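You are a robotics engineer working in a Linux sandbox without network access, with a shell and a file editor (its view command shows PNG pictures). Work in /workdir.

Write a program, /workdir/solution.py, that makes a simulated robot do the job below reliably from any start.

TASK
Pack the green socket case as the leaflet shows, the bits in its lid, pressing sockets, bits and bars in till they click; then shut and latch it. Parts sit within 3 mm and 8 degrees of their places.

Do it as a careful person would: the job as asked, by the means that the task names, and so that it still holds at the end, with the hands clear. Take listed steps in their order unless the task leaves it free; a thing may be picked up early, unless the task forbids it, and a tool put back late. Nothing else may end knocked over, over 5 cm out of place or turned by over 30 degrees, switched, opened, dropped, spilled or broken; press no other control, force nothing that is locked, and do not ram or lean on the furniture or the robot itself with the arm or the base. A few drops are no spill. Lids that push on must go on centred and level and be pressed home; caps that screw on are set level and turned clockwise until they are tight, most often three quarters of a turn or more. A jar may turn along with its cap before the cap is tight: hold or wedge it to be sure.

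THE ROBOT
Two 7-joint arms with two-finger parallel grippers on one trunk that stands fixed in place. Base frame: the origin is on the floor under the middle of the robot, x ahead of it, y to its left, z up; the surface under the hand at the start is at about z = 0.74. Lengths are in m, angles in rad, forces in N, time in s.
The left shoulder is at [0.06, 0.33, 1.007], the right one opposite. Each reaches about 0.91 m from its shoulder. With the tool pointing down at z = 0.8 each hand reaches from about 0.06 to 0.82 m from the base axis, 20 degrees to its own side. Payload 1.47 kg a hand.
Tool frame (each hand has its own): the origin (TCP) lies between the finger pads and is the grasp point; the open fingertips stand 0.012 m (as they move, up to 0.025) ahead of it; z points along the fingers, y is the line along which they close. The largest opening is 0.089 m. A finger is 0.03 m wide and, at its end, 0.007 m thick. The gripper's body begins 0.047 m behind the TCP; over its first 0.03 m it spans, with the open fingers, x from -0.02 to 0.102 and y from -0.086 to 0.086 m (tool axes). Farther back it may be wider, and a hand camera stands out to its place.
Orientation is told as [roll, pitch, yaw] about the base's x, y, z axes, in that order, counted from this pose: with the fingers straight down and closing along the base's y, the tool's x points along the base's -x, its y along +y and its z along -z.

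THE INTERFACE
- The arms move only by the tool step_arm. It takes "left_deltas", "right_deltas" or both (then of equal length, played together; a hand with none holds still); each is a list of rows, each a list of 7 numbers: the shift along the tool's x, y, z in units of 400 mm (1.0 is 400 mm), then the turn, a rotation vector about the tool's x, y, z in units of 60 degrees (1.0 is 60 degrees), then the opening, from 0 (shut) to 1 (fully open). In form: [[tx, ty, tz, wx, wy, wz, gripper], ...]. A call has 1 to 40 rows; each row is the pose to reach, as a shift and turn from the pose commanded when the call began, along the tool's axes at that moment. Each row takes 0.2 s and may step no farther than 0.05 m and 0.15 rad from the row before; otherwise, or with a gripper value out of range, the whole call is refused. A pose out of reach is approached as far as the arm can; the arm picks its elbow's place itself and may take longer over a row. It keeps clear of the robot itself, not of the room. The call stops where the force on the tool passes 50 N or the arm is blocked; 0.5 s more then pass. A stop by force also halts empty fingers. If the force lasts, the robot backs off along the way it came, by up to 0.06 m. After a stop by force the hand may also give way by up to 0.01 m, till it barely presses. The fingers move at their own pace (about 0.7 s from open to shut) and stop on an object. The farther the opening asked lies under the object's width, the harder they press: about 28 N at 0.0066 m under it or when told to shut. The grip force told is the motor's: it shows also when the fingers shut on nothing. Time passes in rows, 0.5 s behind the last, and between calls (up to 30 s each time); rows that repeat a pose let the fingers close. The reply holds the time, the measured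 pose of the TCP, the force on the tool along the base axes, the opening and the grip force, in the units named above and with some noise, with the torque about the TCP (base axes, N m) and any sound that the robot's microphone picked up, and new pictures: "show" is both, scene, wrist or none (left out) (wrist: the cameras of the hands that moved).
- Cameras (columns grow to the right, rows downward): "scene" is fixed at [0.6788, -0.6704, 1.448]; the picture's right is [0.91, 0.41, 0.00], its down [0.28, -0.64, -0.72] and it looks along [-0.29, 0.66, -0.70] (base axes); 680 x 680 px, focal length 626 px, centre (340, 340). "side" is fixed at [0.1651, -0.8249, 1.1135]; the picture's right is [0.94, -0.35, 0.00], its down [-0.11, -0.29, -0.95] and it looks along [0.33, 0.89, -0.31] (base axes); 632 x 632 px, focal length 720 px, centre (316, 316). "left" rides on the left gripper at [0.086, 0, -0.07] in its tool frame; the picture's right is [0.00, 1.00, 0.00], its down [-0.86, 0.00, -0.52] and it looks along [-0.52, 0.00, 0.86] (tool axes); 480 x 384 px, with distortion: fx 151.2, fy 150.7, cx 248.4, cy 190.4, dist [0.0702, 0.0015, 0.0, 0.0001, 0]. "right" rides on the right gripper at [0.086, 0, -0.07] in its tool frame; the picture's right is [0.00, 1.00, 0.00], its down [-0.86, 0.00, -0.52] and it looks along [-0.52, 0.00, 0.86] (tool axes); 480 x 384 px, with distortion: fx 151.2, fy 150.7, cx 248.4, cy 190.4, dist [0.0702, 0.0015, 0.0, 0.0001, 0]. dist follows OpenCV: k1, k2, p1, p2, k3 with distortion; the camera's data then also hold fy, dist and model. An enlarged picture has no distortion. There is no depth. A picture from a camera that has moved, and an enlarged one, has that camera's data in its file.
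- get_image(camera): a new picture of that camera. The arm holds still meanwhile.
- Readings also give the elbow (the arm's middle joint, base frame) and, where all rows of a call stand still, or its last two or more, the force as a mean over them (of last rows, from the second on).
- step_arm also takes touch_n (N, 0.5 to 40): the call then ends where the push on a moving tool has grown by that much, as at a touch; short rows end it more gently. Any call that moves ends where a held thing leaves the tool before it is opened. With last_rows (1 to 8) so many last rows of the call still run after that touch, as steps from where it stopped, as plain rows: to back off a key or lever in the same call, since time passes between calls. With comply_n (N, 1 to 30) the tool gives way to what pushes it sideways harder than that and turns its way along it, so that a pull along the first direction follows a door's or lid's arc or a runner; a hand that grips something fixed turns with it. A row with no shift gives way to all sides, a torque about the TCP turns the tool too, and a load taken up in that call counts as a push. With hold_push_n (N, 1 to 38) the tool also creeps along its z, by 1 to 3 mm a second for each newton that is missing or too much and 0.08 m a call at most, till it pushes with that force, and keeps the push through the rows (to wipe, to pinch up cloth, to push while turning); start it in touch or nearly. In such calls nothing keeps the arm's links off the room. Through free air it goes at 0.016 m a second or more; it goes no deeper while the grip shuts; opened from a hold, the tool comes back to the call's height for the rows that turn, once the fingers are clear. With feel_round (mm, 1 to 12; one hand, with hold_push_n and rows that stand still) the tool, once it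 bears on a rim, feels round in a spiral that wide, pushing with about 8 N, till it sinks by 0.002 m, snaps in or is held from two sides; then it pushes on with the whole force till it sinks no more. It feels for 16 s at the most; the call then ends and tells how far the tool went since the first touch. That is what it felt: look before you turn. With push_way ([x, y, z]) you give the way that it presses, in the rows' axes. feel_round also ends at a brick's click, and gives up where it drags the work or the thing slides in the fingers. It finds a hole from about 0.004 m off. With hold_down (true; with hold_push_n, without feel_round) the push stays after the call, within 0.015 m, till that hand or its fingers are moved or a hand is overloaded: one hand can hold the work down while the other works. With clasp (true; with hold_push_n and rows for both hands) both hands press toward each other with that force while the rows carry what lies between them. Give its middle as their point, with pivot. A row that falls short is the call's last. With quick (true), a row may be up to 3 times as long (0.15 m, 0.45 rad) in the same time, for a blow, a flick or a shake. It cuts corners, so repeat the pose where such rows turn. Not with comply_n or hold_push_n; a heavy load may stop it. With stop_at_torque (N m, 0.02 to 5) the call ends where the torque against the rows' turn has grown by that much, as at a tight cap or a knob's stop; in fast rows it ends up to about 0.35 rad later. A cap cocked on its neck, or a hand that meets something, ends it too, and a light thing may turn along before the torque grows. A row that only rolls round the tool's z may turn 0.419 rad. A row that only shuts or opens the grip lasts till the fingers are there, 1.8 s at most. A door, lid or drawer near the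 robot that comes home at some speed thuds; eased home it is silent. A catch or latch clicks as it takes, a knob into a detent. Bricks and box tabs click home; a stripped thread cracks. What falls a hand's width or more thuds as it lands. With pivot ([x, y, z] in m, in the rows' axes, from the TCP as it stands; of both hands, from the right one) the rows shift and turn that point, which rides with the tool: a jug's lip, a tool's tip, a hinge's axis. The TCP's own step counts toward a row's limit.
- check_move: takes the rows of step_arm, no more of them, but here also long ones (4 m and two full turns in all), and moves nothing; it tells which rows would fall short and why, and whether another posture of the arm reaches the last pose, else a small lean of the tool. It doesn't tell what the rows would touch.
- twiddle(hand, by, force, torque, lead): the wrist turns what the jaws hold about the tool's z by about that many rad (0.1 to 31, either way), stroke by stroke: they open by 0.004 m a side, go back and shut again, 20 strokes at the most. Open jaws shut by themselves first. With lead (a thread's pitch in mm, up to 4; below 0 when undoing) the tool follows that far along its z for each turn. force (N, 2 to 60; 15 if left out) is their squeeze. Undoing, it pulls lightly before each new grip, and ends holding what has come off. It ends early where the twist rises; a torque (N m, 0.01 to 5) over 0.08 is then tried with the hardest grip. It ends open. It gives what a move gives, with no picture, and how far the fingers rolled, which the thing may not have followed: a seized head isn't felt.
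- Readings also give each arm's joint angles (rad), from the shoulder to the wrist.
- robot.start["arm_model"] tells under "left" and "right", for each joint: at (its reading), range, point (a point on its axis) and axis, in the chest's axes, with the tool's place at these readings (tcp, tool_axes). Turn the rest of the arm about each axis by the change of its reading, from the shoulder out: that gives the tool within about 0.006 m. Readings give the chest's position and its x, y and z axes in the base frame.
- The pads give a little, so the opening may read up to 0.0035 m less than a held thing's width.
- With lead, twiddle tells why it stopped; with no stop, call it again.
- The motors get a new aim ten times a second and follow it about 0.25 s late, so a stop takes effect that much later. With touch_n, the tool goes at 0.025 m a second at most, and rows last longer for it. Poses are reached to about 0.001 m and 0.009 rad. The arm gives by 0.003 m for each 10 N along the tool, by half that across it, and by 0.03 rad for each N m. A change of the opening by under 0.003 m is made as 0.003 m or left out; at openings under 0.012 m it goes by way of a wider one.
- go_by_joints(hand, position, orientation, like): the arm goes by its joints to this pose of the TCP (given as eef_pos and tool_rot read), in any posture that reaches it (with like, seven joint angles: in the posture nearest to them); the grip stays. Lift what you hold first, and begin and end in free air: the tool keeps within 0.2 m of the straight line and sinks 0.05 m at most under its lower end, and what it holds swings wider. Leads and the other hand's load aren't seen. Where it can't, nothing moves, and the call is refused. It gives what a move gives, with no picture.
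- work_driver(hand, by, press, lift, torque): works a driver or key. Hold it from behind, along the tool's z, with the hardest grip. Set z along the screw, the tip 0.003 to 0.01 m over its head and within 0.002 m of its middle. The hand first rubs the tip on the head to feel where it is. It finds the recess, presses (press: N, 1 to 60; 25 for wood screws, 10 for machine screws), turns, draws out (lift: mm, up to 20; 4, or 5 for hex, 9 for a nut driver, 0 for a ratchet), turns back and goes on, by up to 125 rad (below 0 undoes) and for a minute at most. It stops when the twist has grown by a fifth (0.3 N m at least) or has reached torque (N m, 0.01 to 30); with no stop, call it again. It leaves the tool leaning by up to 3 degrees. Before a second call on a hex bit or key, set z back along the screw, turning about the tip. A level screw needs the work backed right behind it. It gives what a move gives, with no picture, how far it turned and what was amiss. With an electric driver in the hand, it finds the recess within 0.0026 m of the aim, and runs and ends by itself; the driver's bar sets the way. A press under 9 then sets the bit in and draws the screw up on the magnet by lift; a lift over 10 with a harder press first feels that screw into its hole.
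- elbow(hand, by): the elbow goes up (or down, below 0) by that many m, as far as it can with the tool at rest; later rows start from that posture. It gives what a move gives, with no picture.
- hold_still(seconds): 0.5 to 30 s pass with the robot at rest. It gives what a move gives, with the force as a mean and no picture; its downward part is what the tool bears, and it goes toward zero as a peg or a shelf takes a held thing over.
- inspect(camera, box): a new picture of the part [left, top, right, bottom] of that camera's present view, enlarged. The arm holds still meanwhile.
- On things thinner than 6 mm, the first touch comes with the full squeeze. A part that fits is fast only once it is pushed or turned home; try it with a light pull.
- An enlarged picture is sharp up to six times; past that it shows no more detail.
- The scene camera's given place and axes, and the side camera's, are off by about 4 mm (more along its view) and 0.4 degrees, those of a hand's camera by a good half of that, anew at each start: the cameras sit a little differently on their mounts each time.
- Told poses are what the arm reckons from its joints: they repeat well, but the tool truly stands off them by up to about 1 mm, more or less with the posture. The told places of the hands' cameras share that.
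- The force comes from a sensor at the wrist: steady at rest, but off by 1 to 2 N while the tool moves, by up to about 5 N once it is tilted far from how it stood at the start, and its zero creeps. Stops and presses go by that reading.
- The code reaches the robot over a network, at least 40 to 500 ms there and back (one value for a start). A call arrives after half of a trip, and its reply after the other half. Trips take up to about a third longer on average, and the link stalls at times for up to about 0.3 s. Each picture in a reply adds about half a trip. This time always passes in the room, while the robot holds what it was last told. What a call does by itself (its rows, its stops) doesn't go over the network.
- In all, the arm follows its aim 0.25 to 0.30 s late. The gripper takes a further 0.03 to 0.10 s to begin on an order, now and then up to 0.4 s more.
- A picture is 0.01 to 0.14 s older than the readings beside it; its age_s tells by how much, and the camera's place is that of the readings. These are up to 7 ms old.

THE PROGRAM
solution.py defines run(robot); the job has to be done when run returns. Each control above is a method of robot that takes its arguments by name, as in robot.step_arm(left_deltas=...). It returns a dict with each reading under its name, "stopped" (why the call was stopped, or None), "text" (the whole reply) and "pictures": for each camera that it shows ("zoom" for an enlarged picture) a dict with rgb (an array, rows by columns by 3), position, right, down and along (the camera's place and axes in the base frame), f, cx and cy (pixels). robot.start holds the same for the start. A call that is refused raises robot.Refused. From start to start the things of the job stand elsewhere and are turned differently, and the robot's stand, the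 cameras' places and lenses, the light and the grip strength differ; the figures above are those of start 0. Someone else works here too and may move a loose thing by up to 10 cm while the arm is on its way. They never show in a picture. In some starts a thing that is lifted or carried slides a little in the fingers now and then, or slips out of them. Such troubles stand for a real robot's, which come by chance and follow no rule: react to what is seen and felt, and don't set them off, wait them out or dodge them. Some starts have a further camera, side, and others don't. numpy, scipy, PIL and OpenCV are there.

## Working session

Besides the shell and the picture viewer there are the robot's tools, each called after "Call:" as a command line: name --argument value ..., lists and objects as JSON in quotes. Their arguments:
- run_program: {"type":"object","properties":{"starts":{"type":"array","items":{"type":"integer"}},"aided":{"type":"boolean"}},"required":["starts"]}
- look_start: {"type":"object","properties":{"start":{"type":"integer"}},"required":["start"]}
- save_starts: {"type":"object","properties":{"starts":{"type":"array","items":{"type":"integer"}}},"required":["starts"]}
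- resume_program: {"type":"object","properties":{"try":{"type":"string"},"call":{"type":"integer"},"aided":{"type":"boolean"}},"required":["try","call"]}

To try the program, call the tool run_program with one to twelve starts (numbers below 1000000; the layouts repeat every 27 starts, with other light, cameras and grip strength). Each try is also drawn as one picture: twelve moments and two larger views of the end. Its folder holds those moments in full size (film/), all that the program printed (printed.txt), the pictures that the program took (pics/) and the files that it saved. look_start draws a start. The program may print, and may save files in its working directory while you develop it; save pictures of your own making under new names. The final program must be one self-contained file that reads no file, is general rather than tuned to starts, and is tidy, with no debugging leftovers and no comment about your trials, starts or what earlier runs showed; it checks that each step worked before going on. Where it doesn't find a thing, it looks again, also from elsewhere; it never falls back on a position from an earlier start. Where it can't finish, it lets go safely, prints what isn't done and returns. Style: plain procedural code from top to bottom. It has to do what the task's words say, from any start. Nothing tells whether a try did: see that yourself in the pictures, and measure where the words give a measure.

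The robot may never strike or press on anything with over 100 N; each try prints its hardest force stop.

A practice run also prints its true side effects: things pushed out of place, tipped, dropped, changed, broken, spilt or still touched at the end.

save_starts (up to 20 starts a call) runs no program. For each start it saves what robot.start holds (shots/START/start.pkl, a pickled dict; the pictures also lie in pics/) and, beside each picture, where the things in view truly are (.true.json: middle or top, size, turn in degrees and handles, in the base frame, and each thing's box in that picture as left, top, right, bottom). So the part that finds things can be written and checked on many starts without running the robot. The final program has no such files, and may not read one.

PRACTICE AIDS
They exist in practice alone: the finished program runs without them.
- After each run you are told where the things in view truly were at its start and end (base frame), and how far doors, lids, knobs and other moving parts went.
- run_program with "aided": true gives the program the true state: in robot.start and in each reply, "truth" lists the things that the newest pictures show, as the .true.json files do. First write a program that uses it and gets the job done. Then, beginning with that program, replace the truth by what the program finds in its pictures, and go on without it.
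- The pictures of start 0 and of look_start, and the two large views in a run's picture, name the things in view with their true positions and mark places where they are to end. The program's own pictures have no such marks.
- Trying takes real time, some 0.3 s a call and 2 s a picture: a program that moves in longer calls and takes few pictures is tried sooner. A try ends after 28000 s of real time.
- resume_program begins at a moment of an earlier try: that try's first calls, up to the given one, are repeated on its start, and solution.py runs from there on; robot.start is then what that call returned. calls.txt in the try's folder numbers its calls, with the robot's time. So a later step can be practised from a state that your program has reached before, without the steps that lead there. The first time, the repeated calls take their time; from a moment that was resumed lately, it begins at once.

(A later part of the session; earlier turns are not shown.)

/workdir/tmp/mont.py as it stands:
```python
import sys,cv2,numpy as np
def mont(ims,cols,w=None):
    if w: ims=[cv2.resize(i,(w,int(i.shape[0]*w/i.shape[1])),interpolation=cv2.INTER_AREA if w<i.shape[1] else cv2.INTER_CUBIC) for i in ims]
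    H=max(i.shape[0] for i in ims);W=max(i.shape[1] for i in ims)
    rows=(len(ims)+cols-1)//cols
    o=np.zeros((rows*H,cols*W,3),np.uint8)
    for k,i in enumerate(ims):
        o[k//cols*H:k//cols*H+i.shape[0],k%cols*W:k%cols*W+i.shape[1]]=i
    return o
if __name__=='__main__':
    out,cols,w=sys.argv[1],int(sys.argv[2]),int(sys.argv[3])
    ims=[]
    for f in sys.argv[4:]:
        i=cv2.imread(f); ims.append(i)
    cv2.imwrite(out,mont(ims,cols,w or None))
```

View /workdir/tmp/a.jpg

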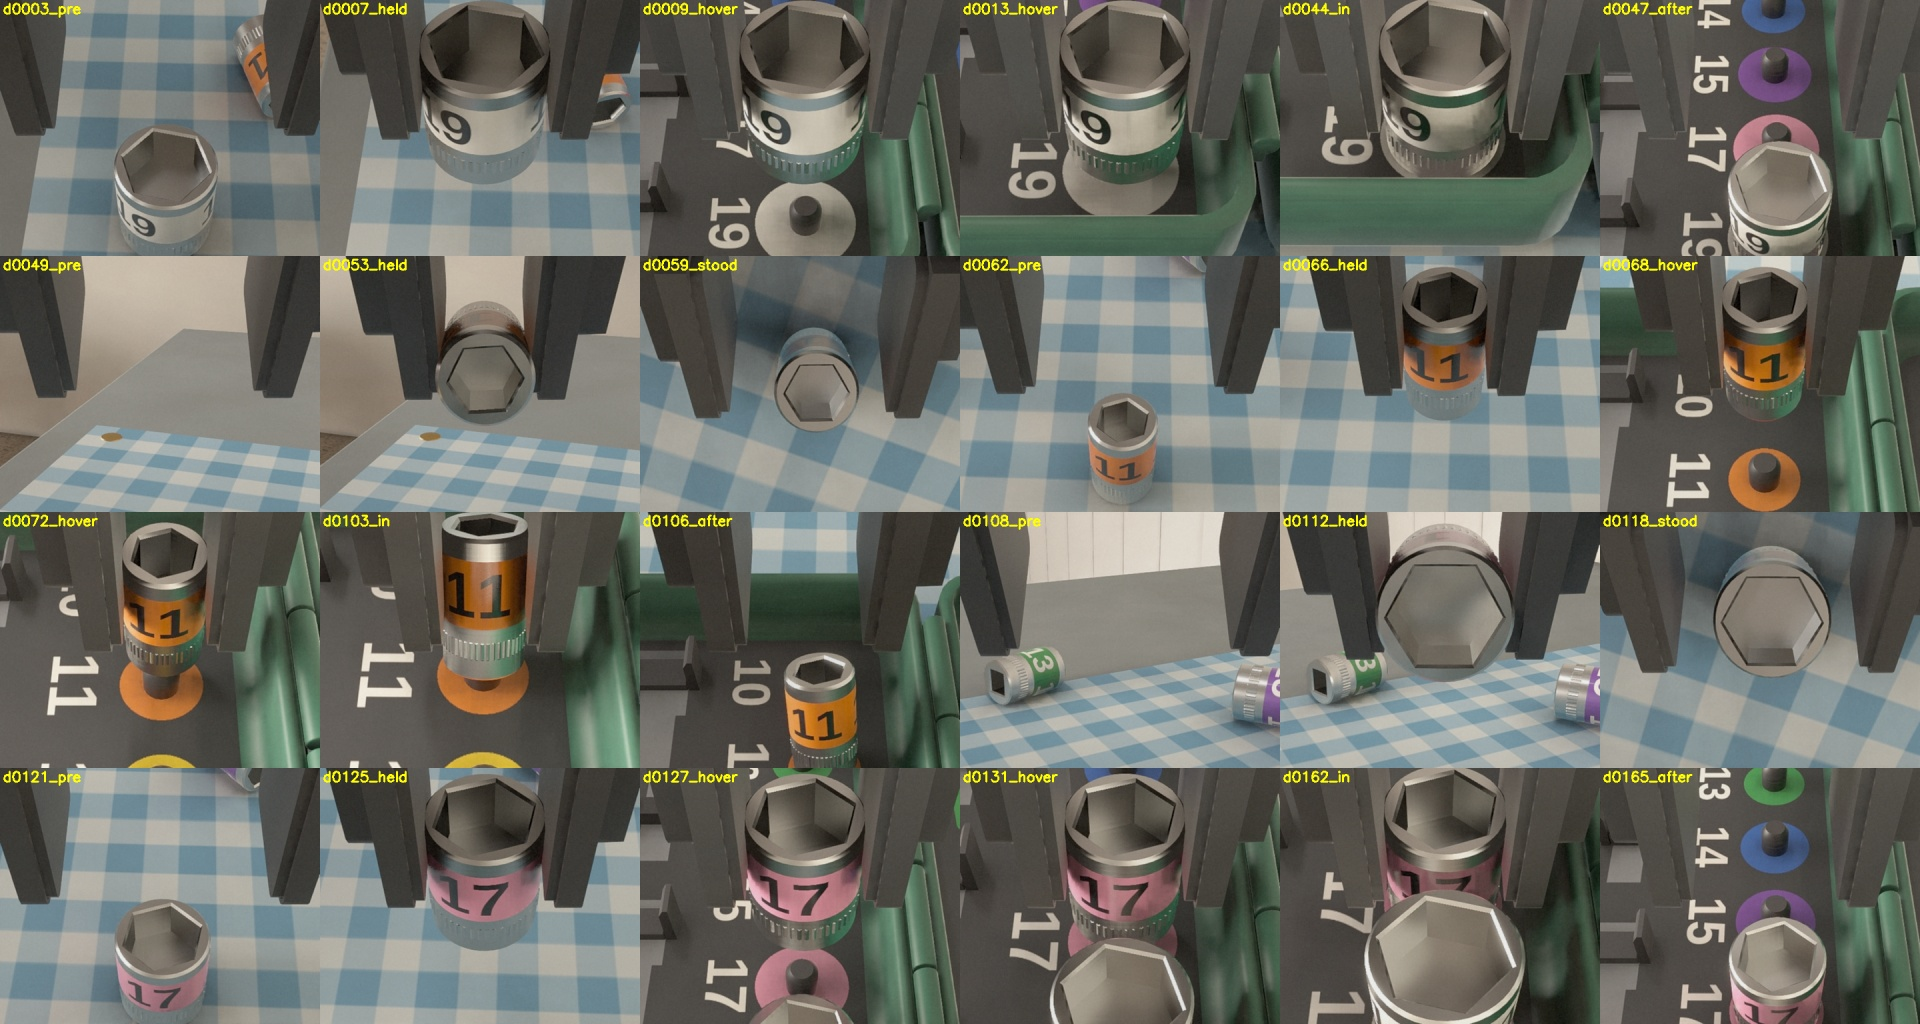

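```bash
cd /workdir && ls && cat build.py && cat src/10_geometry.py src/20_arm.py
```

```text
build.py
dev
exp
pics
runs
shots
solution.py
src
start0
tmp
"""build.py [final] [exp/file.py] [upto=NN]"""
import sys,glob,re
args=sys.argv[1:]
upto=next((a[5:] for a in args if a.startswith('upto=')),'99')
exp=[a for a in args if a.endswith('.py') and not a.startswith('out=')]
out=next((a[4:] for a in args if a.startswith('out=')),'/workdir/solution.py')
s=''.join(open(f).read() for f in sorted(glob.glob('/workdir/src/*.py')) if f.split('/')[-1][:2]<=upto)
if 'final' in args:
    s=''.join(l for l in s.splitlines(True) if not l.rstrip().endswith('#dev'))
else:
    s+=open('/workdir/dev/devlog.py').read()
    for e in exp: s+='\n\n'+open(e).read()
compile(s,'solution.py','exec')
open(out,'w').write(s); print(len(s.splitlines()),'lines')
"""Pack the socket case, then shut and latch it."""
import itertools
import time  #dev

import cv2
import numpy as np
from scipy import ndimage
from scipy.spatial.transform import Rotation

MM = 0.001
DEG = np.pi / 180
HANDS = ("left", "right")


class Setback(Exception):
    """A step did not work out; the caller looks again and starts it anew."""


# ---------------------------------------------------------------- geometry

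DOWN = np.diag([-1.0, 1.0, -1.0, 1.0])


def shift(x=0.0, y=0.0, z=0.0):
    pose = np.eye(4)
    pose[:3, 3] = x, y, z
    return pose


def turn(x=0.0, y=0.0, z=0.0):
    pose = np.eye(4)
    pose[:3, :3] = cv2.Rodrigues(np.array([x, y, z], float))[0]
    return pose


def inverse(pose):
    return np.linalg.inv(pose)


def apply(pose, points):
    return np.asarray(points, float) @ pose[:3, :3].T + pose[:3, 3]


def rotation_vector(pose):
    return Rotation.from_matrix(pose[..., :3, :3]).as_rotvec()


def norm(vectors):
    return np.linalg.norm(vectors, axis=-1)


def unit(vectors):
    return vectors / np.maximum(norm(vectors), 1e-12)[..., None]


def wrap(angle):
    return (angle + np.pi) % (2 * np.pi) - np.pi


def heading(vector):
    return np.arctan2(vector[1], vector[0])


def gap(a, b):
    """Distance and angle between two poses."""
    cosine = (np.sum(a[:3, :3] * b[:3, :3]) - 1) / 2
    return norm(a[:3, 3] - b[:3, 3]), np.arccos(np.clip(cosine, -1, 1))


def tool_pose(position, yaw, lean=(0.0, 0.0)):
    return shift(*position) @ turn(z=yaw) @ turn(lean[0], lean[1]) @ DOWN


def yaw_and_lean(pose):
    upright = pose @ DOWN
    yaw = np.arctan2(upright[1, 0] - upright[0, 1], upright[0, 0] + upright[1, 1])
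    return yaw, rotation_vector(turn(z=-yaw) @ upright)[:2]


def line(start, end, pace=0.04, winding=0):
    """Tool poses from start to end, a row apart; winding adds whole turns about the vertical."""
    (yaw0, lean0), (yaw1, lean1) = yaw_and_lean(start), yaw_and_lean(end)
    sweep = wrap(yaw1 - yaw0) + 2 * np.pi * winding
    way = end[:3, 3] - start[:3, 3]
    rows = int(np.ceil(max(norm(way) / pace, np.hypot(sweep, 1.3 * norm(lean1 - lean0)) / 0.135, 1)))
    return [tool_pose(start[:3, 3] + t * way, yaw0 + t * sweep, lean0 + t * (lean1 - lean0))
            for t in np.arange(1, rows + 1) / rows]


# ---------------------------------------------------------------- the arms

FULL_OPENING = 0.089


def tip_reach(opening):
    """How far the fingertips stand ahead of the TCP; they swing on links 55 mm long."""
    return np.sqrt(0.055 ** 2 - (opening / 2 - 0.009) ** 2) - 0.030


def note_readings(job, reply):
    for hand in HANDS:
        arm = job[hand]
        pose = shift(*reply[hand + "_eef_pos"])
        pose[:3, :3] = Rotation.from_euler("xyz", reply[hand + "_tool_rot"]).as_matrix()
        arm["pose"] = pose @ DOWN
        arm["joints"] = np.array(reply[hand + "_joint angles"], float)
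        arm["force"] = np.array(reply[hand + "_ft_force"], float)
        arm["width"] = float(reply[hand + "_gripper_width"])


def forward(arm, joints):
    """Tool poses, joint places and joint axes for a batch of joint angles."""
    model = arm["model"]
    rotation = np.tile(arm["chest"][:3, :3], (len(joints), 1, 1))
    offset = np.tile(arm["chest"][:3, 3], (len(joints), 1))
    places, axes = [], []
    for point, axis, angle in zip(model["point"], unit(model["axis"]), (joints - model["at"]).T):
        places.append(rotation @ point + offset)
        axes.append(rotation @ axis)
        rotation = rotation @ Rotation.from_rotvec(angle[:, None] * axis).as_matrix()
        offset = places[-1] - rotation @ point
    poses = np.tile(np.eye(4), (len(joints), 1, 1))
    poses[:, :3, :3] = rotation @ model["tool_axes"].T
    poses[:, :3, 3] = rotation @ model["tcp"] + offset
    return poses, np.stack(places, 1), np.stack(axes, 1)


def solve_joints(arm, joints, goals, rounds):
    """Least-motion inverse kinematics: the joints, what is left of the error, and the joint places."""
    for _ in range(rounds + 1):
        poses, places, axes = forward(arm, joints)
        error = np.hstack([goals[:, :3, 3] - poses[:, :3, 3],
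                           0.3 * rotation_vector(goals[:, :3, :3] @ poses[:, :3, :3].transpose(0, 2, 1))])
        if norm(error).max() < 0.5 * MM:
            break
        columns = np.concatenate([np.cross(axes, poses[:, None, :3, 3] - places), 0.3 * axes], 2)
        square = columns.transpose(0, 2, 1) @ columns + 1e-4 * np.eye(6)
        step = (columns @ np.linalg.solve(square, error[..., None]))[..., 0]
        joints = joints + step / np.maximum(np.abs(step).max(1, keepdims=True) / 0.4, 1)
    return joints, norm(error), places


def easy_postures(arm, goals):
    """The elbow-up joints for each goal, reached from a posture that faces it."""
    model = arm["model"]
    outward = goals[:, :3, 3] - 0.25 * goals[:, :3, 2] - apply(arm["chest"], model["point"][0])
    bearing = heading(outward.T)
    upright = goals @ DOWN
    yaw = np.arctan2(upright[:, 1, 0] - upright[:, 0, 1], upright[:, 0, 0] + upright[:, 1, 1])
    sense = np.sign(model["axis"][0][2])
    seeds = np.tile([0.0, 0.2, 0.0, 1.9, 0.0, 1.04, 0.0], (len(goals), 1))
    seeds[:, 0] = sense * bearing
    seeds[:, 6] = sense * wrap(bearing - yaw + np.pi)
    joints, error, places = solve_joints(arm, seeds, goals, 14)
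    joints[:, 6] = wrap(joints[:, 6])
    return joints, error, places


def slack(arm, joints, error):
    """How far postures are from the joints' ends and from a stretched elbow, in rad; below 0 if out of reach."""
    low, high = arm["model"]["range"].T
    room = np.minimum(joints - low, high - joints)
    room[:, 3] = np.minimum(joints[:, 3] - 0.45, 2 * (high[3] - joints[:, 3]) + 0.05)
    return np.where(error < 2 * MM, room.min(1), -1.0)


def play(job, hand, poses, opening=None, **options):
    """Send the tool through the poses, a row each. Returns why it stopped, or None."""
    arm = job[hand]
    if opening is not None:
        arm["opening"] = float(np.clip(opening, 0, FULL_OPENING))
    poses = list(poses)
    job["heard"] = ""
    while poses:
        rows = []
        for pose in poses[:40]:
            change = inverse(arm["aim"]) @ pose
            rows.append([*map(float, change[:3, 3] / 0.4), *map(float, rotation_vector(change) / (60 * DEG)),
                         arm["opening"] / FULL_OPENING])
        reply = job["robot"].step_arm(**{hand + "_deltas": rows}, **options)
        note_readings(job, reply)
        job["heard"] += reply["text"]
        arm["aim"], poses = poses[len(rows) - 1], poses[len(rows):]
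        distance, angle = gap(arm["aim"], arm["pose"])
        log_move(job, hand, reply, len(rows), options)  #dev
        if reply["stopped"] or distance > 2.5 * MM + 0.4 * MM * norm(arm["force"]) or angle > 0.06:
            arm["aim"] = arm["pose"]
            if reply["stopped"] or distance > 8 * MM or angle > 0.06:
                return reply["stopped"] or "the arm fell short"
    return None
```

```bash
cd /workdir && cat dev/devlog.py dev/util.py dev/show.py exp/common.py exp/ins1.py
```

```text
T0 = time.time()
STD = ("time_s", "left_", "right_", "chest", "right joints allow", "left joints allow", "truth")


def log(*a):
    print("[%4.0f]" % (time.time() - T0), *a, flush=True)


def fmt(v, k=1000, n=1):
    return "(" + " ".join("%.*f" % (n, x * k) for x in np.ravel(v)) + ")"


def log_move(job, hand, reply, n, options):
    arm = job[hand]
    yaw, lean = yaw_and_lean(arm["pose"])
    extra = [l for l in reply["text"].split("\n") if not l.startswith(STD)]
    log("   #%d t%.0f %s n%d" % (getattr(job["robot"], "calls", 0), reply["time_s"], hand[0], n), fmt(arm["pose"][:3, 3]), fmt([yaw, *lean], 1 / DEG, 0), "err", fmt(arm["pose"][:3, 3] - arm["aim"][:3, 3]),
        "F", fmt(arm["force"], 1), "w %.1f/%.1f g%.0f" % (arm["width"] * 1000, arm["opening"] * 1000, reply[hand + "_grasp_force"]), "q", fmt(arm["joints"], 1, 2), "M", fmt(reply[hand + "_wrist_torque"], 1, 2), options or "", " | ".join(extra).replace("the force on the tool changed by as much as was asked; the commanded pose now lies on the row's line, as far along as the tool got", "TOUCH"))


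class Counting:
    def __init__(self, robot):
        self.robot, self.calls, self.start, self.Refused, self.truth = robot, 0, robot.start, robot.Refused, {}
        for t in robot.start.get("truth") or []:
            self.truth[t["name"]] = t

    def __getattr__(self, name):
        def call(**k):
            self.calls += 1
            r = getattr(self.robot, name)(**k)
            for t in r.get("truth") or []:
                self.truth[t["name"]] = t
            self.last = r
            return r
        return call


def dump(job, tag, **data):
    import pickle
    def slim(v):
            return {k: (cv2.imencode(".png", x)[1].tobytes() if k == "rgb" else slim(x)) for k, x in v.items() if k not in ("robot", "layers", "colour", "heights")}
        if isinstance(v, (list, tuple)):
            return type(v)(slim(x) for x in v)
        return v
    pickle.dump(slim(data), open("d%04d_%s.pkl" % (job["robot"].calls, tag), "wb"))
import json,glob,pickle,numpy as np,cv2,sys
import resource; resource.setrlimit(resource.RLIMIT_DATA,(1500<<20,1500<<20))
sys.path.insert(0,'/workdir/tmp')
from mont import mont
def truth(s):
    T={}
    for f in glob.glob(f'/workdir/shots/{s}/pics/*.true.json'):
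        for t in json.load(open(f))['things']: T[t['name']]=t
    return T
def start(s): return pickle.load(open(f'/workdir/shots/{s}/start.pkl','rb'))
def loadpic(f):
    c=json.load(open(f.replace('.png','.json')))
    c={k:(np.array(v,float) if isinstance(v,list) else v) for k,v in c.items()}
    c['rgb']=cv2.imread(f)[:,:,::-1].copy(); c['file']=f; return c
def proj(c,P):
    d=np.asarray(P,float)-c['position']; z=d@c['along']; x=d@c['right']/z; y=d@c['down']/z
    if 'dist' in c:
        k1,k2,p1,p2,k3=c['dist']; r2=x*x+y*y; s=1+k1*r2+k2*r2*r2+k3*r2**3
        x,y=x*s+2*p1*x*y+p2*(r2+2*x*x),y*s+p1*(r2+2*y*y)+2*p2*x*y
    return np.stack([c['cx']+c['f']*x,c['cy']+c.get('fy',c['f'])*y],-1)
def ortho(c,x0,x1,y0,y1,res,z):
    xs=np.arange(x1,x0,-res); ys=np.arange(y1,y0,-res)
    X,Y=np.meshgrid(xs,ys,indexing='ij'); uv=proj(c,np.stack([X,Y,0*X+z],-1)).astype(np.float32)-.5
    return cv2.remap(c['rgb'],uv[...,0],uv[...,1],cv2.INTER_LINEAR)
def save(f,rgb): cv2.imwrite(f,np.ascontiguousarray(rgb[:,:,::-1]))
def fat(v):
    if isinstance(v,dict): return {k:(cv2.imdecode(np.frombuffer(x,np.uint8),1) if k=='rgb' else fat(x)) for k,x in v.items()}
    if isinstance(v,(list,tuple)): return type(v)(fat(x) for x in v)
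    return v
def load(f):
    d=fat(pickle.load(open(f,'rb'))); d['file']=f; return d
def loads(pat): return [load(f) for f in sorted(glob.glob(pat))]
def plane(c,T,x0,x1,y0,y1,res,z,grid=0,gamma=1):
    """top view in frame T (mm), x up, y left"""
    xs=np.arange(x1,x0,-res); ys=np.arange(y1,y0,-res)
    X,Y=np.meshgrid(xs,ys,indexing='ij'); P=np.stack([X,Y,0*X+z],-1)/1000@T[:3,:3].T+T[:3,3]
    uv=proj(c,P).astype(np.float32)-.5
    o=cv2.remap(c['rgb'],uv[...,0],uv[...,1],cv2.INTER_CUBIC)
    if gamma!=1: o=(255*(o/255.)**gamma).astype(np.uint8)
    if grid:
        g=o.copy()
        for a in range(int(np.ceil(y0/grid))*grid,int(y1)+1,grid):
            u=int(round((y1-a)/res)); cv2.line(g,(u,0),(u,9999),(0,255,255),1)
            for im in(o,g): cv2.putText(im,str(a),(u-8,12),0,0.4,(255,255,0),1)
        for a in range(int(np.ceil(x0/grid))*grid,int(x1)+1,grid):
            v=int(round((x1-a)/res)); cv2.line(g,(0,v),(9999,v),(0,255,255),1)
            for im in(o,g): cv2.putText(im,str(a),(0,v),0,0.4,(255,255,0),1)
        o=cv2.addWeighted(o,.8,g,.2,0)
    return o
def fixcam(c,x):
    from scipy.spatial.transform import Rotation as Rot
    c=dict(c); A=np.stack([c['right'],c['down'],c['along']],1); c['position']=c['position']+A@x[:3]; A=A@Rot.from_rotvec(x[3:6]).as_matrix()
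    c['right'],c['down'],c['along']=A.T; return c
def ray(c,uv):
    uv=np.asarray(uv,float); return c['along']+((uv[...,0:1]-c['cx'])/c['f'])*c['right']+((uv[...,1:2]-c['cy'])/c['f'])*c['down']
"""show.py pattern cols width [start stop]: montage of dumped pictures (turned 180 deg) -> tmp/a.jpg"""
import sys; sys.path.insert(0,'/workdir/dev')
from util import *
fs=sorted(f for p in sys.argv[1].split(',') for f in glob.glob(p))
if len(sys.argv)>4: fs=fs[int(sys.argv[4]):int(sys.argv[5])]
ims=[]
for f in fs:
    if f.endswith('.png'): o=cv2.imread(f)[:,:,::-1].copy()
    else: o=(255*(load(f)['picture']['rgb'][::-1,::-1]/255.)**0.7).astype(np.uint8).copy()
    cv2.putText(o,f.split('/')[-1][:-4],(4,20),0,0.7,(255,255,0),2); ims.append(o)
save('/workdir/tmp/a.jpg',mont(ims,int(sys.argv[2]),int(sys.argv[3]))); print(len(ims))
def begin0(robot):
    robot = Counting(robot)
    start = robot.start
    job = {"robot": robot}
    chest = shift(*start["chest position"])
    chest[:3, :3] = np.array(start["chest axes"]).T
    for hand in HANDS:
        job[hand] = {"chest": chest}
        if "arm_model" in start:
            job[hand]["model"] = {k: np.array(v, float) for k, v in start["arm_model"][hand].items()}
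    note_readings(job, start)
    for hand in HANDS:
        job[hand].update(aim=job[hand]["pose"], opening=min(job[hand]["width"], FULL_OPENING))
    return job

def go0(job, hand, goal, opening=None, pace=0.04, **kw):
    arm = job[hand]; best = None
    for winding in (0, 1, -1):
        path = line(arm["aim"], goal, pace, winding)
        if "model" not in arm: best = (0, path, None); break
        q = arm["joints"][None]; worst = 9
        for p in path:
            q, e, _ = solve_joints(arm, q, p[None], 4); worst = min(worst, slack(arm, q, e)[0])
        if best is None or worst > best[0]: best = (worst, path, q[0])
        if worst > 0.1: break
    r = play(job, hand, best[1], opening, **kw)
    if 0 and best[2] is not None: log("      predicted", fmt(best[2], 1, 2), "slack %.2f" % best[0], "easy", fmt(easy_postures(arm, goal[None])[0], 1, 2))
    return r

CAM = shift(0.086, 0, -0.07)
CAM[:3, :3] = np.array([[0, 1, 0], [-0.8553, 0, -0.5181], [-0.5181, 0, 0.8553]]).T
def snap0(job, hand, points, tag="v", **info):
    d = apply(inverse(job[hand]["pose"] @ CAM), points); xy = d[:, :2] / d[:, 2:]
    r2 = (xy ** 2).sum(1, keepdims=True); uv = xy * (1 + 0.0702 * r2 + 0.0015 * r2 ** 2) * [151.2, 150.7] + [248.4, 190.4]
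    c = (uv.min(0) + uv.max(0)) / 2; h = max(np.ptp(uv[:, 0]) / 2, np.ptp(uv[:, 1]) / 2 * 1.25, 40); h = min(h, 240) * np.array([1, 0.8])
    c = np.clip(c, h, [480, 384] - h)
    r = job["robot"].inspect(camera=hand, box=[int(x) for x in np.round([*(c - h), *(c + h)])])
    pic = r["pictures"]["zoom"]
    dump(job, tag, picture=pic, hand=hand, pose=job[hand]["pose"], width=job[hand]["width"], truth=r.get("truth"), **info)
    return pic
def around(p, r):
    return np.array(p) + r * np.array([[1, 0, 0], [-1, 0, 0], [0, 1, 0], [0, -1, 0], [.7, .7, 0], [-.7, .7, 0], [.7, -.7, 0], [-.7, -.7, 0]])

def tr(job, name): return next(t for n, t in job["robot"].truth.items() if n.startswith(name))
def caseT(job):
    t = tr(job, "green socket"); return shift(*t["centre"][:2], 0.74) @ turn(z=(t["yaw"] + 90) * DEG) @ shift(.0015, 0)
def at(job, h, tip, yaw, w, lean=0, off=(0, 0)):
    return tool_pose(tip, yaw, (0, lean)) @ shift(-off[0], 0, -tip_reach(w) + off[1])
def up(job, h, d=0.06, **k): return go0(job, h, shift(z=d) @ job[h]["aim"], **k)
def settle(job, h, goal):
    go0(job, h, goal)
    for _ in range(2):
        e = goal[:3, 3] - job[h]["pose"][:3, 3]
        if norm(e[:2]) > 0.0005: play(job, h, [shift(*e) @ job[h]["aim"]])
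def tipshot(job, h, tag, r=0.035, **k): return snap0(job, h, around(apply(job[h]["pose"], [0, 0, 0.035]), r), tag, **k)
def steps(job, h, n, dz=0.001):
    for _ in range(n):
        f = job[h]["force"]
        play(job, h, [shift(f[0] * 0.0002, f[1] * 0.0002, -dz) @ job[h]["aim"]])
        if "click" in job["heard"] or job[h]["force"][2] > 38: break
PEG = [110.1, 79.85, 49.3, 18.4, -12.55, -43.9, -75.4, -107.2]
def run(robot):
    job = begin0(robot); robot = job["robot"]
    go0(job, "right", tool_pose([0.33, -0.45, 1.0], -2.0))
    h = "left"
    for name, k, dia, err in (("nineteen", 7, .026, 0), ("eleven", 1, .018, 0.001), ("seventeen", 6, .024, 0.002)):
        log("=====", name)
        t = tr(job, name); p = np.array(t["centre"])
        if t["tilt"] > 45:
            yaw = (t["yaw"] + 180) * DEG
            G = at(job, h, p, yaw, dia, -35 * DEG, (0.004, 0.006)); G[2, 3] += 0.742 - apply(G, [0.012, 0, 0.021])[2] + 0.004
            go0(job, h, shift(z=0.06) @ G, dia + 0.016); tipshot(job, h, "pre")
            go0(job, h, G, pace=0.015); play(job, h, [G], 0); up(job, h); tipshot(job, h, "held")
            held = inverse(G) @ shift(*p)
            Q = tool_pose([0, 0, 0], 110 * DEG, (0, 55 * DEG)); Q[:3, 3] = np.array([0.52, 0.25, 0.755]) - (Q @ held)[:3, 3]
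            go0(job, h, shift(z=0.05) @ Q); go0(job, h, shift(z=0.006) @ Q, pace=0.015); go0(job, h, shift(z=-0.004) @ Q, pace=0.002, touch_n=3)
            robot.get_image(camera="side")
            play(job, h, [job[h]["aim"]], dia + 0.016); tipshot(job, h, "stood"); up(job, h)
            t = tr(job, name); p = np.array(t["centre"]); log(t)
        G = at(job, h, [p[0], p[1], 0.76], 92 * DEG, dia)
        go0(job, h, shift(z=0.04) @ G, dia + 0.016); tipshot(job, h, "pre")
        settle(job, h, G); play(job, h, [job[h]["aim"]], 0); up(job, h, 0.045); tipshot(job, h, "held")
        C = caseT(job); Q = at(job, h, apply(C, [0.047, PEG[k] * MM, 0.025]), 92 * DEG, dia)
        go0(job, h, shift(z=0.04) @ Q); tipshot(job, h, "hover")
        C = caseT(job); Q = at(job, h, apply(C, [0.047, PEG[k] * MM + err - 0.0005, 0.025]), heading(C[:, 1]), dia); log("seated z", Q[2, 3], tr(job, "green socket"))
        go0(job, h, shift(z=0.04) @ Q); settle(job, h, shift(z=0.012) @ Q); tipshot(job, h, "hover")
        steps(job, h, 30); tipshot(job, h, "in"); log(tr(job, name))
        play(job, h, [job[h]["aim"]], dia + 0.004); up(job, h); tipshot(job, h, "after"); log(tr(job, name))
    log("compliance")
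    for p in ([0.52, 0.25], [0.66, 0.48]):
        T = tool_pose([*p, 0.7644], 90 * DEG); go0(job, h, shift(z=0.06) @ T, 0); go0(job, h, shift(z=0.002) @ T, pace=0.015); go0(job, h, T)
        for d in ([0, 0, -4], [-1, 0, -4], [-2, 0, -4], [-2, 0, -8], [-4, 0, -8], [-4, 1.5, -8], [-4, -1.5, -8], [-6, 0, -12], [-8, 0, -16], [0, 0, 0]):
            log(d); play(job, h, [shift(*np.array(d) * MM) @ T] * 3); job[h]["aim"] = shift(*np.array(d) * MM) @ T
        up(job, h)
```

View /workdir/start0/pics/000_scene.png

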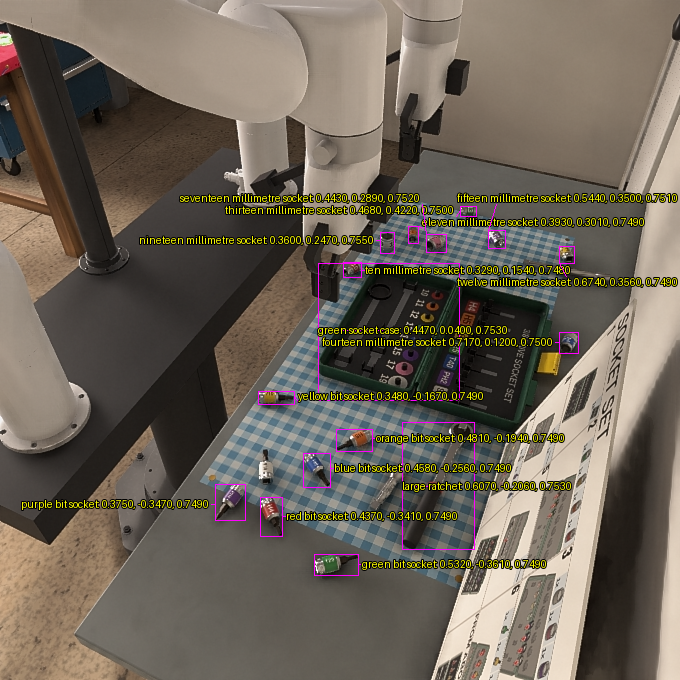

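```bash
cd /workdir && awk '/compliance/{f=1} f' runs/007_start0/printed.txt | cut -c1-150 | sed -e 's/ w [0-9.]*\/[0-9.]* g[0-9]*//' | head -60; ls runs/006_start0 | head -80 | tr '\n' ' '
```

```text
[ 192] compliance
[ 193]    #166 t161 l n7 (520.0 249.6 824.5) (90 0 0) err (0.0 -0.4 0.1) F (-0.2 -0.2 -0.1) q (0.74 0.25 -0.58 2.23 0.21 0.72 -1.55) M (
[ 194]    #167 t163 l n4 (520.8 249.7 766.7) (90 0 0) err (0.8 -0.3 0.3) F (0.1 0.2 0.1) q (0.71 0.40 -0.53 2.24 0.37 0.59 -1.66) M (-0.
[ 194]    #168 t164 l n1 (520.5 249.7 764.6) (90 0 0) err (0.5 -0.3 0.2) F (0.2 0.2 0.0) q (0.71 0.40 -0.53 2.24 0.37 0.58 -1.66) M (-0.
[ 194] [0, 0, -4]
[ 195]    #169 t165 l n3 (520.9 249.5 764.3) (90 0 0) err (0.9 -0.5 3.9) F (-4.1 0.8 9.4) q (0.71 0.41 -0.52 2.24 0.37 0.58 -1.66) M (0.
[ 195] [-1, 0, -4]
[ 195]    #170 t166 l n3 (520.9 249.5 764.3) (90 0 0) err (1.9 -0.5 3.9) F (-2.5 1.5 8.6) q (0.71 0.41 -0.52 2.24 0.37 0.58 -1.66) M (0.
[ 195] [-2, 0, -4]
[ 196]    #171 t168 l n3 (520.8 249.6 764.3) (90 -0 -0) err (2.8 -0.4 3.9) F (0.2 0.7 7.1) q (0.71 0.40 -0.52 2.24 0.37 0.57 -1.66) M (0
[ 196] [-2, 0, -8]
[ 197]    #172 t169 l n3 (520.8 249.6 764.3) (90 -0 -0) err (2.8 -0.4 7.9) F (-2.9 1.1 13.9) q (0.71 0.40 -0.52 2.24 0.37 0.57 -1.66) M 
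[ 197] [-4, 0, -8]
[ 198]    #173 t170 l n3 (520.6 249.6 764.3) (90 -1 -0) err (4.6 -0.4 7.9) F (0.3 1.0 13.9) q (0.71 0.40 -0.52 2.25 0.37 0.56 -1.66) M (
[ 198] [-4, 1.5, -8]
[ 199]    #174 t171 l n3 (520.7 249.6 764.3) (90 -1 0) err (4.7 -1.9 7.9) F (-0.5 -0.8 14.1) q (0.71 0.40 -0.52 2.25 0.37 0.56 -1.66) M 
[ 199] [-4, -1.5, -8]
[ 199]    #175 t173 l n3 (520.6 249.5 764.3) (90 -1 -0) err (4.6 1.0 7.9) F (0.4 4.1 14.2) q (0.71 0.40 -0.52 2.25 0.37 0.56 -1.66) M (0
[ 199] [-6, 0, -12]
[ 200]    #176 t174 l n3 (520.5 249.6 764.3) (90 -1 -0) err (6.5 -0.4 11.9) F (0.8 2.5 19.0) q (0.71 0.40 -0.52 2.25 0.37 0.56 -1.66) M 
[ 200] [-8, 0, -16]
[ 201]    #177 t175 l n3 (520.5 249.6 764.3) (90 -1 0) err (8.5 -0.4 15.9) F (-0.6 2.4 26.8) q (0.71 0.40 -0.52 2.26 0.37 0.55 -1.66) M 
[ 201] [0, 0, 0]
[ 202]    #178 t176 l n3 (520.8 249.5 764.4) (90 0 0) err (0.8 -0.5 0.0) F (-0.1 0.4 0.0) q (0.70 0.40 -0.52 2.24 0.36 0.58 -1.66) M (-0
[ 202]    #179 t177 l n2 (520.3 250.1 824.7) (90 0 0) err (0.3 0.1 0.3) F (-0.1 0.3 -0.1) q (0.75 0.25 -0.59 2.23 0.21 0.72 -1.55) M (-0
[ 204]    #180 t180 l n7 (661.4 479.1 824.7) (90 0 0) err (1.4 -0.9 0.3) F (0.0 0.1 0.4) q (0.19 0.74 -0.57 1.52 0.44 1.02 -2.07) M (-0.
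[ 205]    #181 t181 l n4 (660.7 480.0 767.2) (90 0 0) err (0.7 0.0 0.8) F (0.0 0.4 0.0) q (0.15 0.83 -0.52 1.54 0.48 0.90 -2.09) M (-0.0
[ 205]    #182 t182 l n1 (660.5 479.8 764.7) (90 0 0) err (0.5 -0.2 0.3) F (-0.1 0.2 0.0) q (0.15 0.83 -0.51 1.54 0.48 0.90 -2.09) M (-0
[ 205] [0, 0, -4]
[ 206]    #183 t183 l n3 (660.8 480.0 764.4) (90 0 0) err (0.8 0.0 4.0) F (-2.7 -0.4 5.7) q (0.15 0.83 -0.51 1.54 0.48 0.90 -2.09) M (-0
[ 206] [-1, 0, -4]
[ 207]    #184 t184 l n3 (660.8 480.0 764.4) (90 0 0) err (1.8 0.0 4.0) F (-1.6 0.1 5.9) q (0.15 0.83 -0.51 1.54 0.48 0.90 -2.09) M (-0.
[ 207] [-2, 0, -4]
[ 207]    #185 t186 l n3 (660.7 480.0 764.4) (90 -0 -0) err (2.7 0.0 4.0) F (0.3 1.0 4.8) q (0.15 0.83 -0.51 1.55 0.48 0.89 -2.09) M (-0
[ 207] [-2, 0, -8]
[ 208]    #186 t187 l n3 (660.7 480.0 764.4) (90 -0 -0) err (2.7 0.0 8.0) F (-1.9 -0.8 9.9) q (0.15 0.83 -0.51 1.55 0.48 0.89 -2.10) M (
[ 208] [-4, 0, -8]
[ 209]    #187 t188 l n3 (660.6 479.9 764.4) (90 -1 -0) err (4.6 -0.1 8.0) F (1.2 0.4 9.8) q (0.15 0.82 -0.51 1.55 0.48 0.88 -2.10) M (-
[ 209] [-4, 1.5, -8]
[ 210]    #188 t189 l n3 (660.6 480.0 764.4) (90 -1 -0) err (4.6 -1.5 8.0) F (0.3 -2.1 10.5) q (0.15 0.82 -0.51 1.55 0.48 0.88 -2.10) M 
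[ 210] [-4, -1.5, -8]
[ 211]    #189 t191 l n3 (660.6 479.9 764.4) (90 -1 -0) err (4.6 1.4 8.0) F (1.0 1.2 9.9) q (0.15 0.82 -0.51 1.55 0.48 0.88 -2.10) M (-0
[ 211] [-6, 0, -12]
[ 211]    #190 t192 l n3 (660.4 479.9 764.4) (90 -1 -0) err (6.4 -0.1 12.0) F (3.7 0.4 12.8) q (0.15 0.82 -0.51 1.57 0.48 0.87 -2.10) M 
[ 211] [-8, 0, -16]
[ 212]    #191 t193 l n3 (660.3 479.9 764.4) (90 -1 -0) err (8.3 -0.1 16.0) F (2.6 -0.9 18.1) q (0.15 0.82 -0.50 1.57 0.48 0.86 -2.10) M
[ 212] [0, 0, 0]
[ 213]    #192 t194 l n3 (660.5 480.0 764.5) (90 0 0) err (0.5 0.0 0.1) F (-0.3 0.3 0.3) q (0.15 0.83 -0.50 1.54 0.47 0.90 -2.09) M (-0.
[ 213]    #193 t196 l n2 (659.9 479.4 823.9) (90 0 0) err (-0.1 -0.6 -0.5) F (-0.4 0.3 -0.4) q (0.18 0.74 -0.56 1.53 0.44 1.01 -2.07) M 
calls.txt d0004_finger.pkl d0006_finger.pkl d0008_finger.pkl d0010_wide.pkl d0011_case.pkl d0012_case.pkl d0013_case.pkl d0014_case.pkl d0015_case.pkl d0016_case.pkl d0018_wide.pkl d0019_case.pkl d0020_case.pkl d0021_case.pkl d0022_case.pkl d0023_case.pkl d0024_case.pkl d0025_latch.pkl d0027_wide.pkl d0028_case.pkl d0029_case.pkl d0030_case.pkl d0031_case.pkl d0032_case.pkl d0033_case.pkl d0035_wide.pkl d0036_case.pkl d0037_case.pkl d0038_case.pkl d0039_case.pkl d0040_case.pkl d0041_case.pkl d0042_latch.pkl d0044_wide.pkl d0045_case.pkl d0046_case.pkl d0047_case.pkl d0048_case.pkl d0049_case.pkl d0050_case.pkl d0052_wide.pkl d0053_case.pkl d0054_case.pkl d0055_case.pkl d0056_case.pkl d0057_case.pkl d0058_case.pkl d0059_latch.pkl d0061_wide.pkl d0062_case.pkl d0063_case.pkl d0064_case.pkl d0065_case.pkl d0066_case.pkl d0067_case.pkl d0069_wide.pkl d0070_case.pkl d0071_case.pkl d0072_case.pkl d0073_case.pkl d0074_case.pkl d0075_case.pkl d0076_latch.pkl d0078_wide.pkl d0079_case.pkl d0080_case.pkl d0081_case.pkl d0082_case.pkl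 d0083_case.pkl d0084_case.pkl d0086_wide.pkl d0087_case.pkl d0088_case.pkl d0089_case.pkl d0090_case.pkl d0091_case.pkl d0092_case.pkl d0093_latch.pkl d0095_wide.pkl 
```

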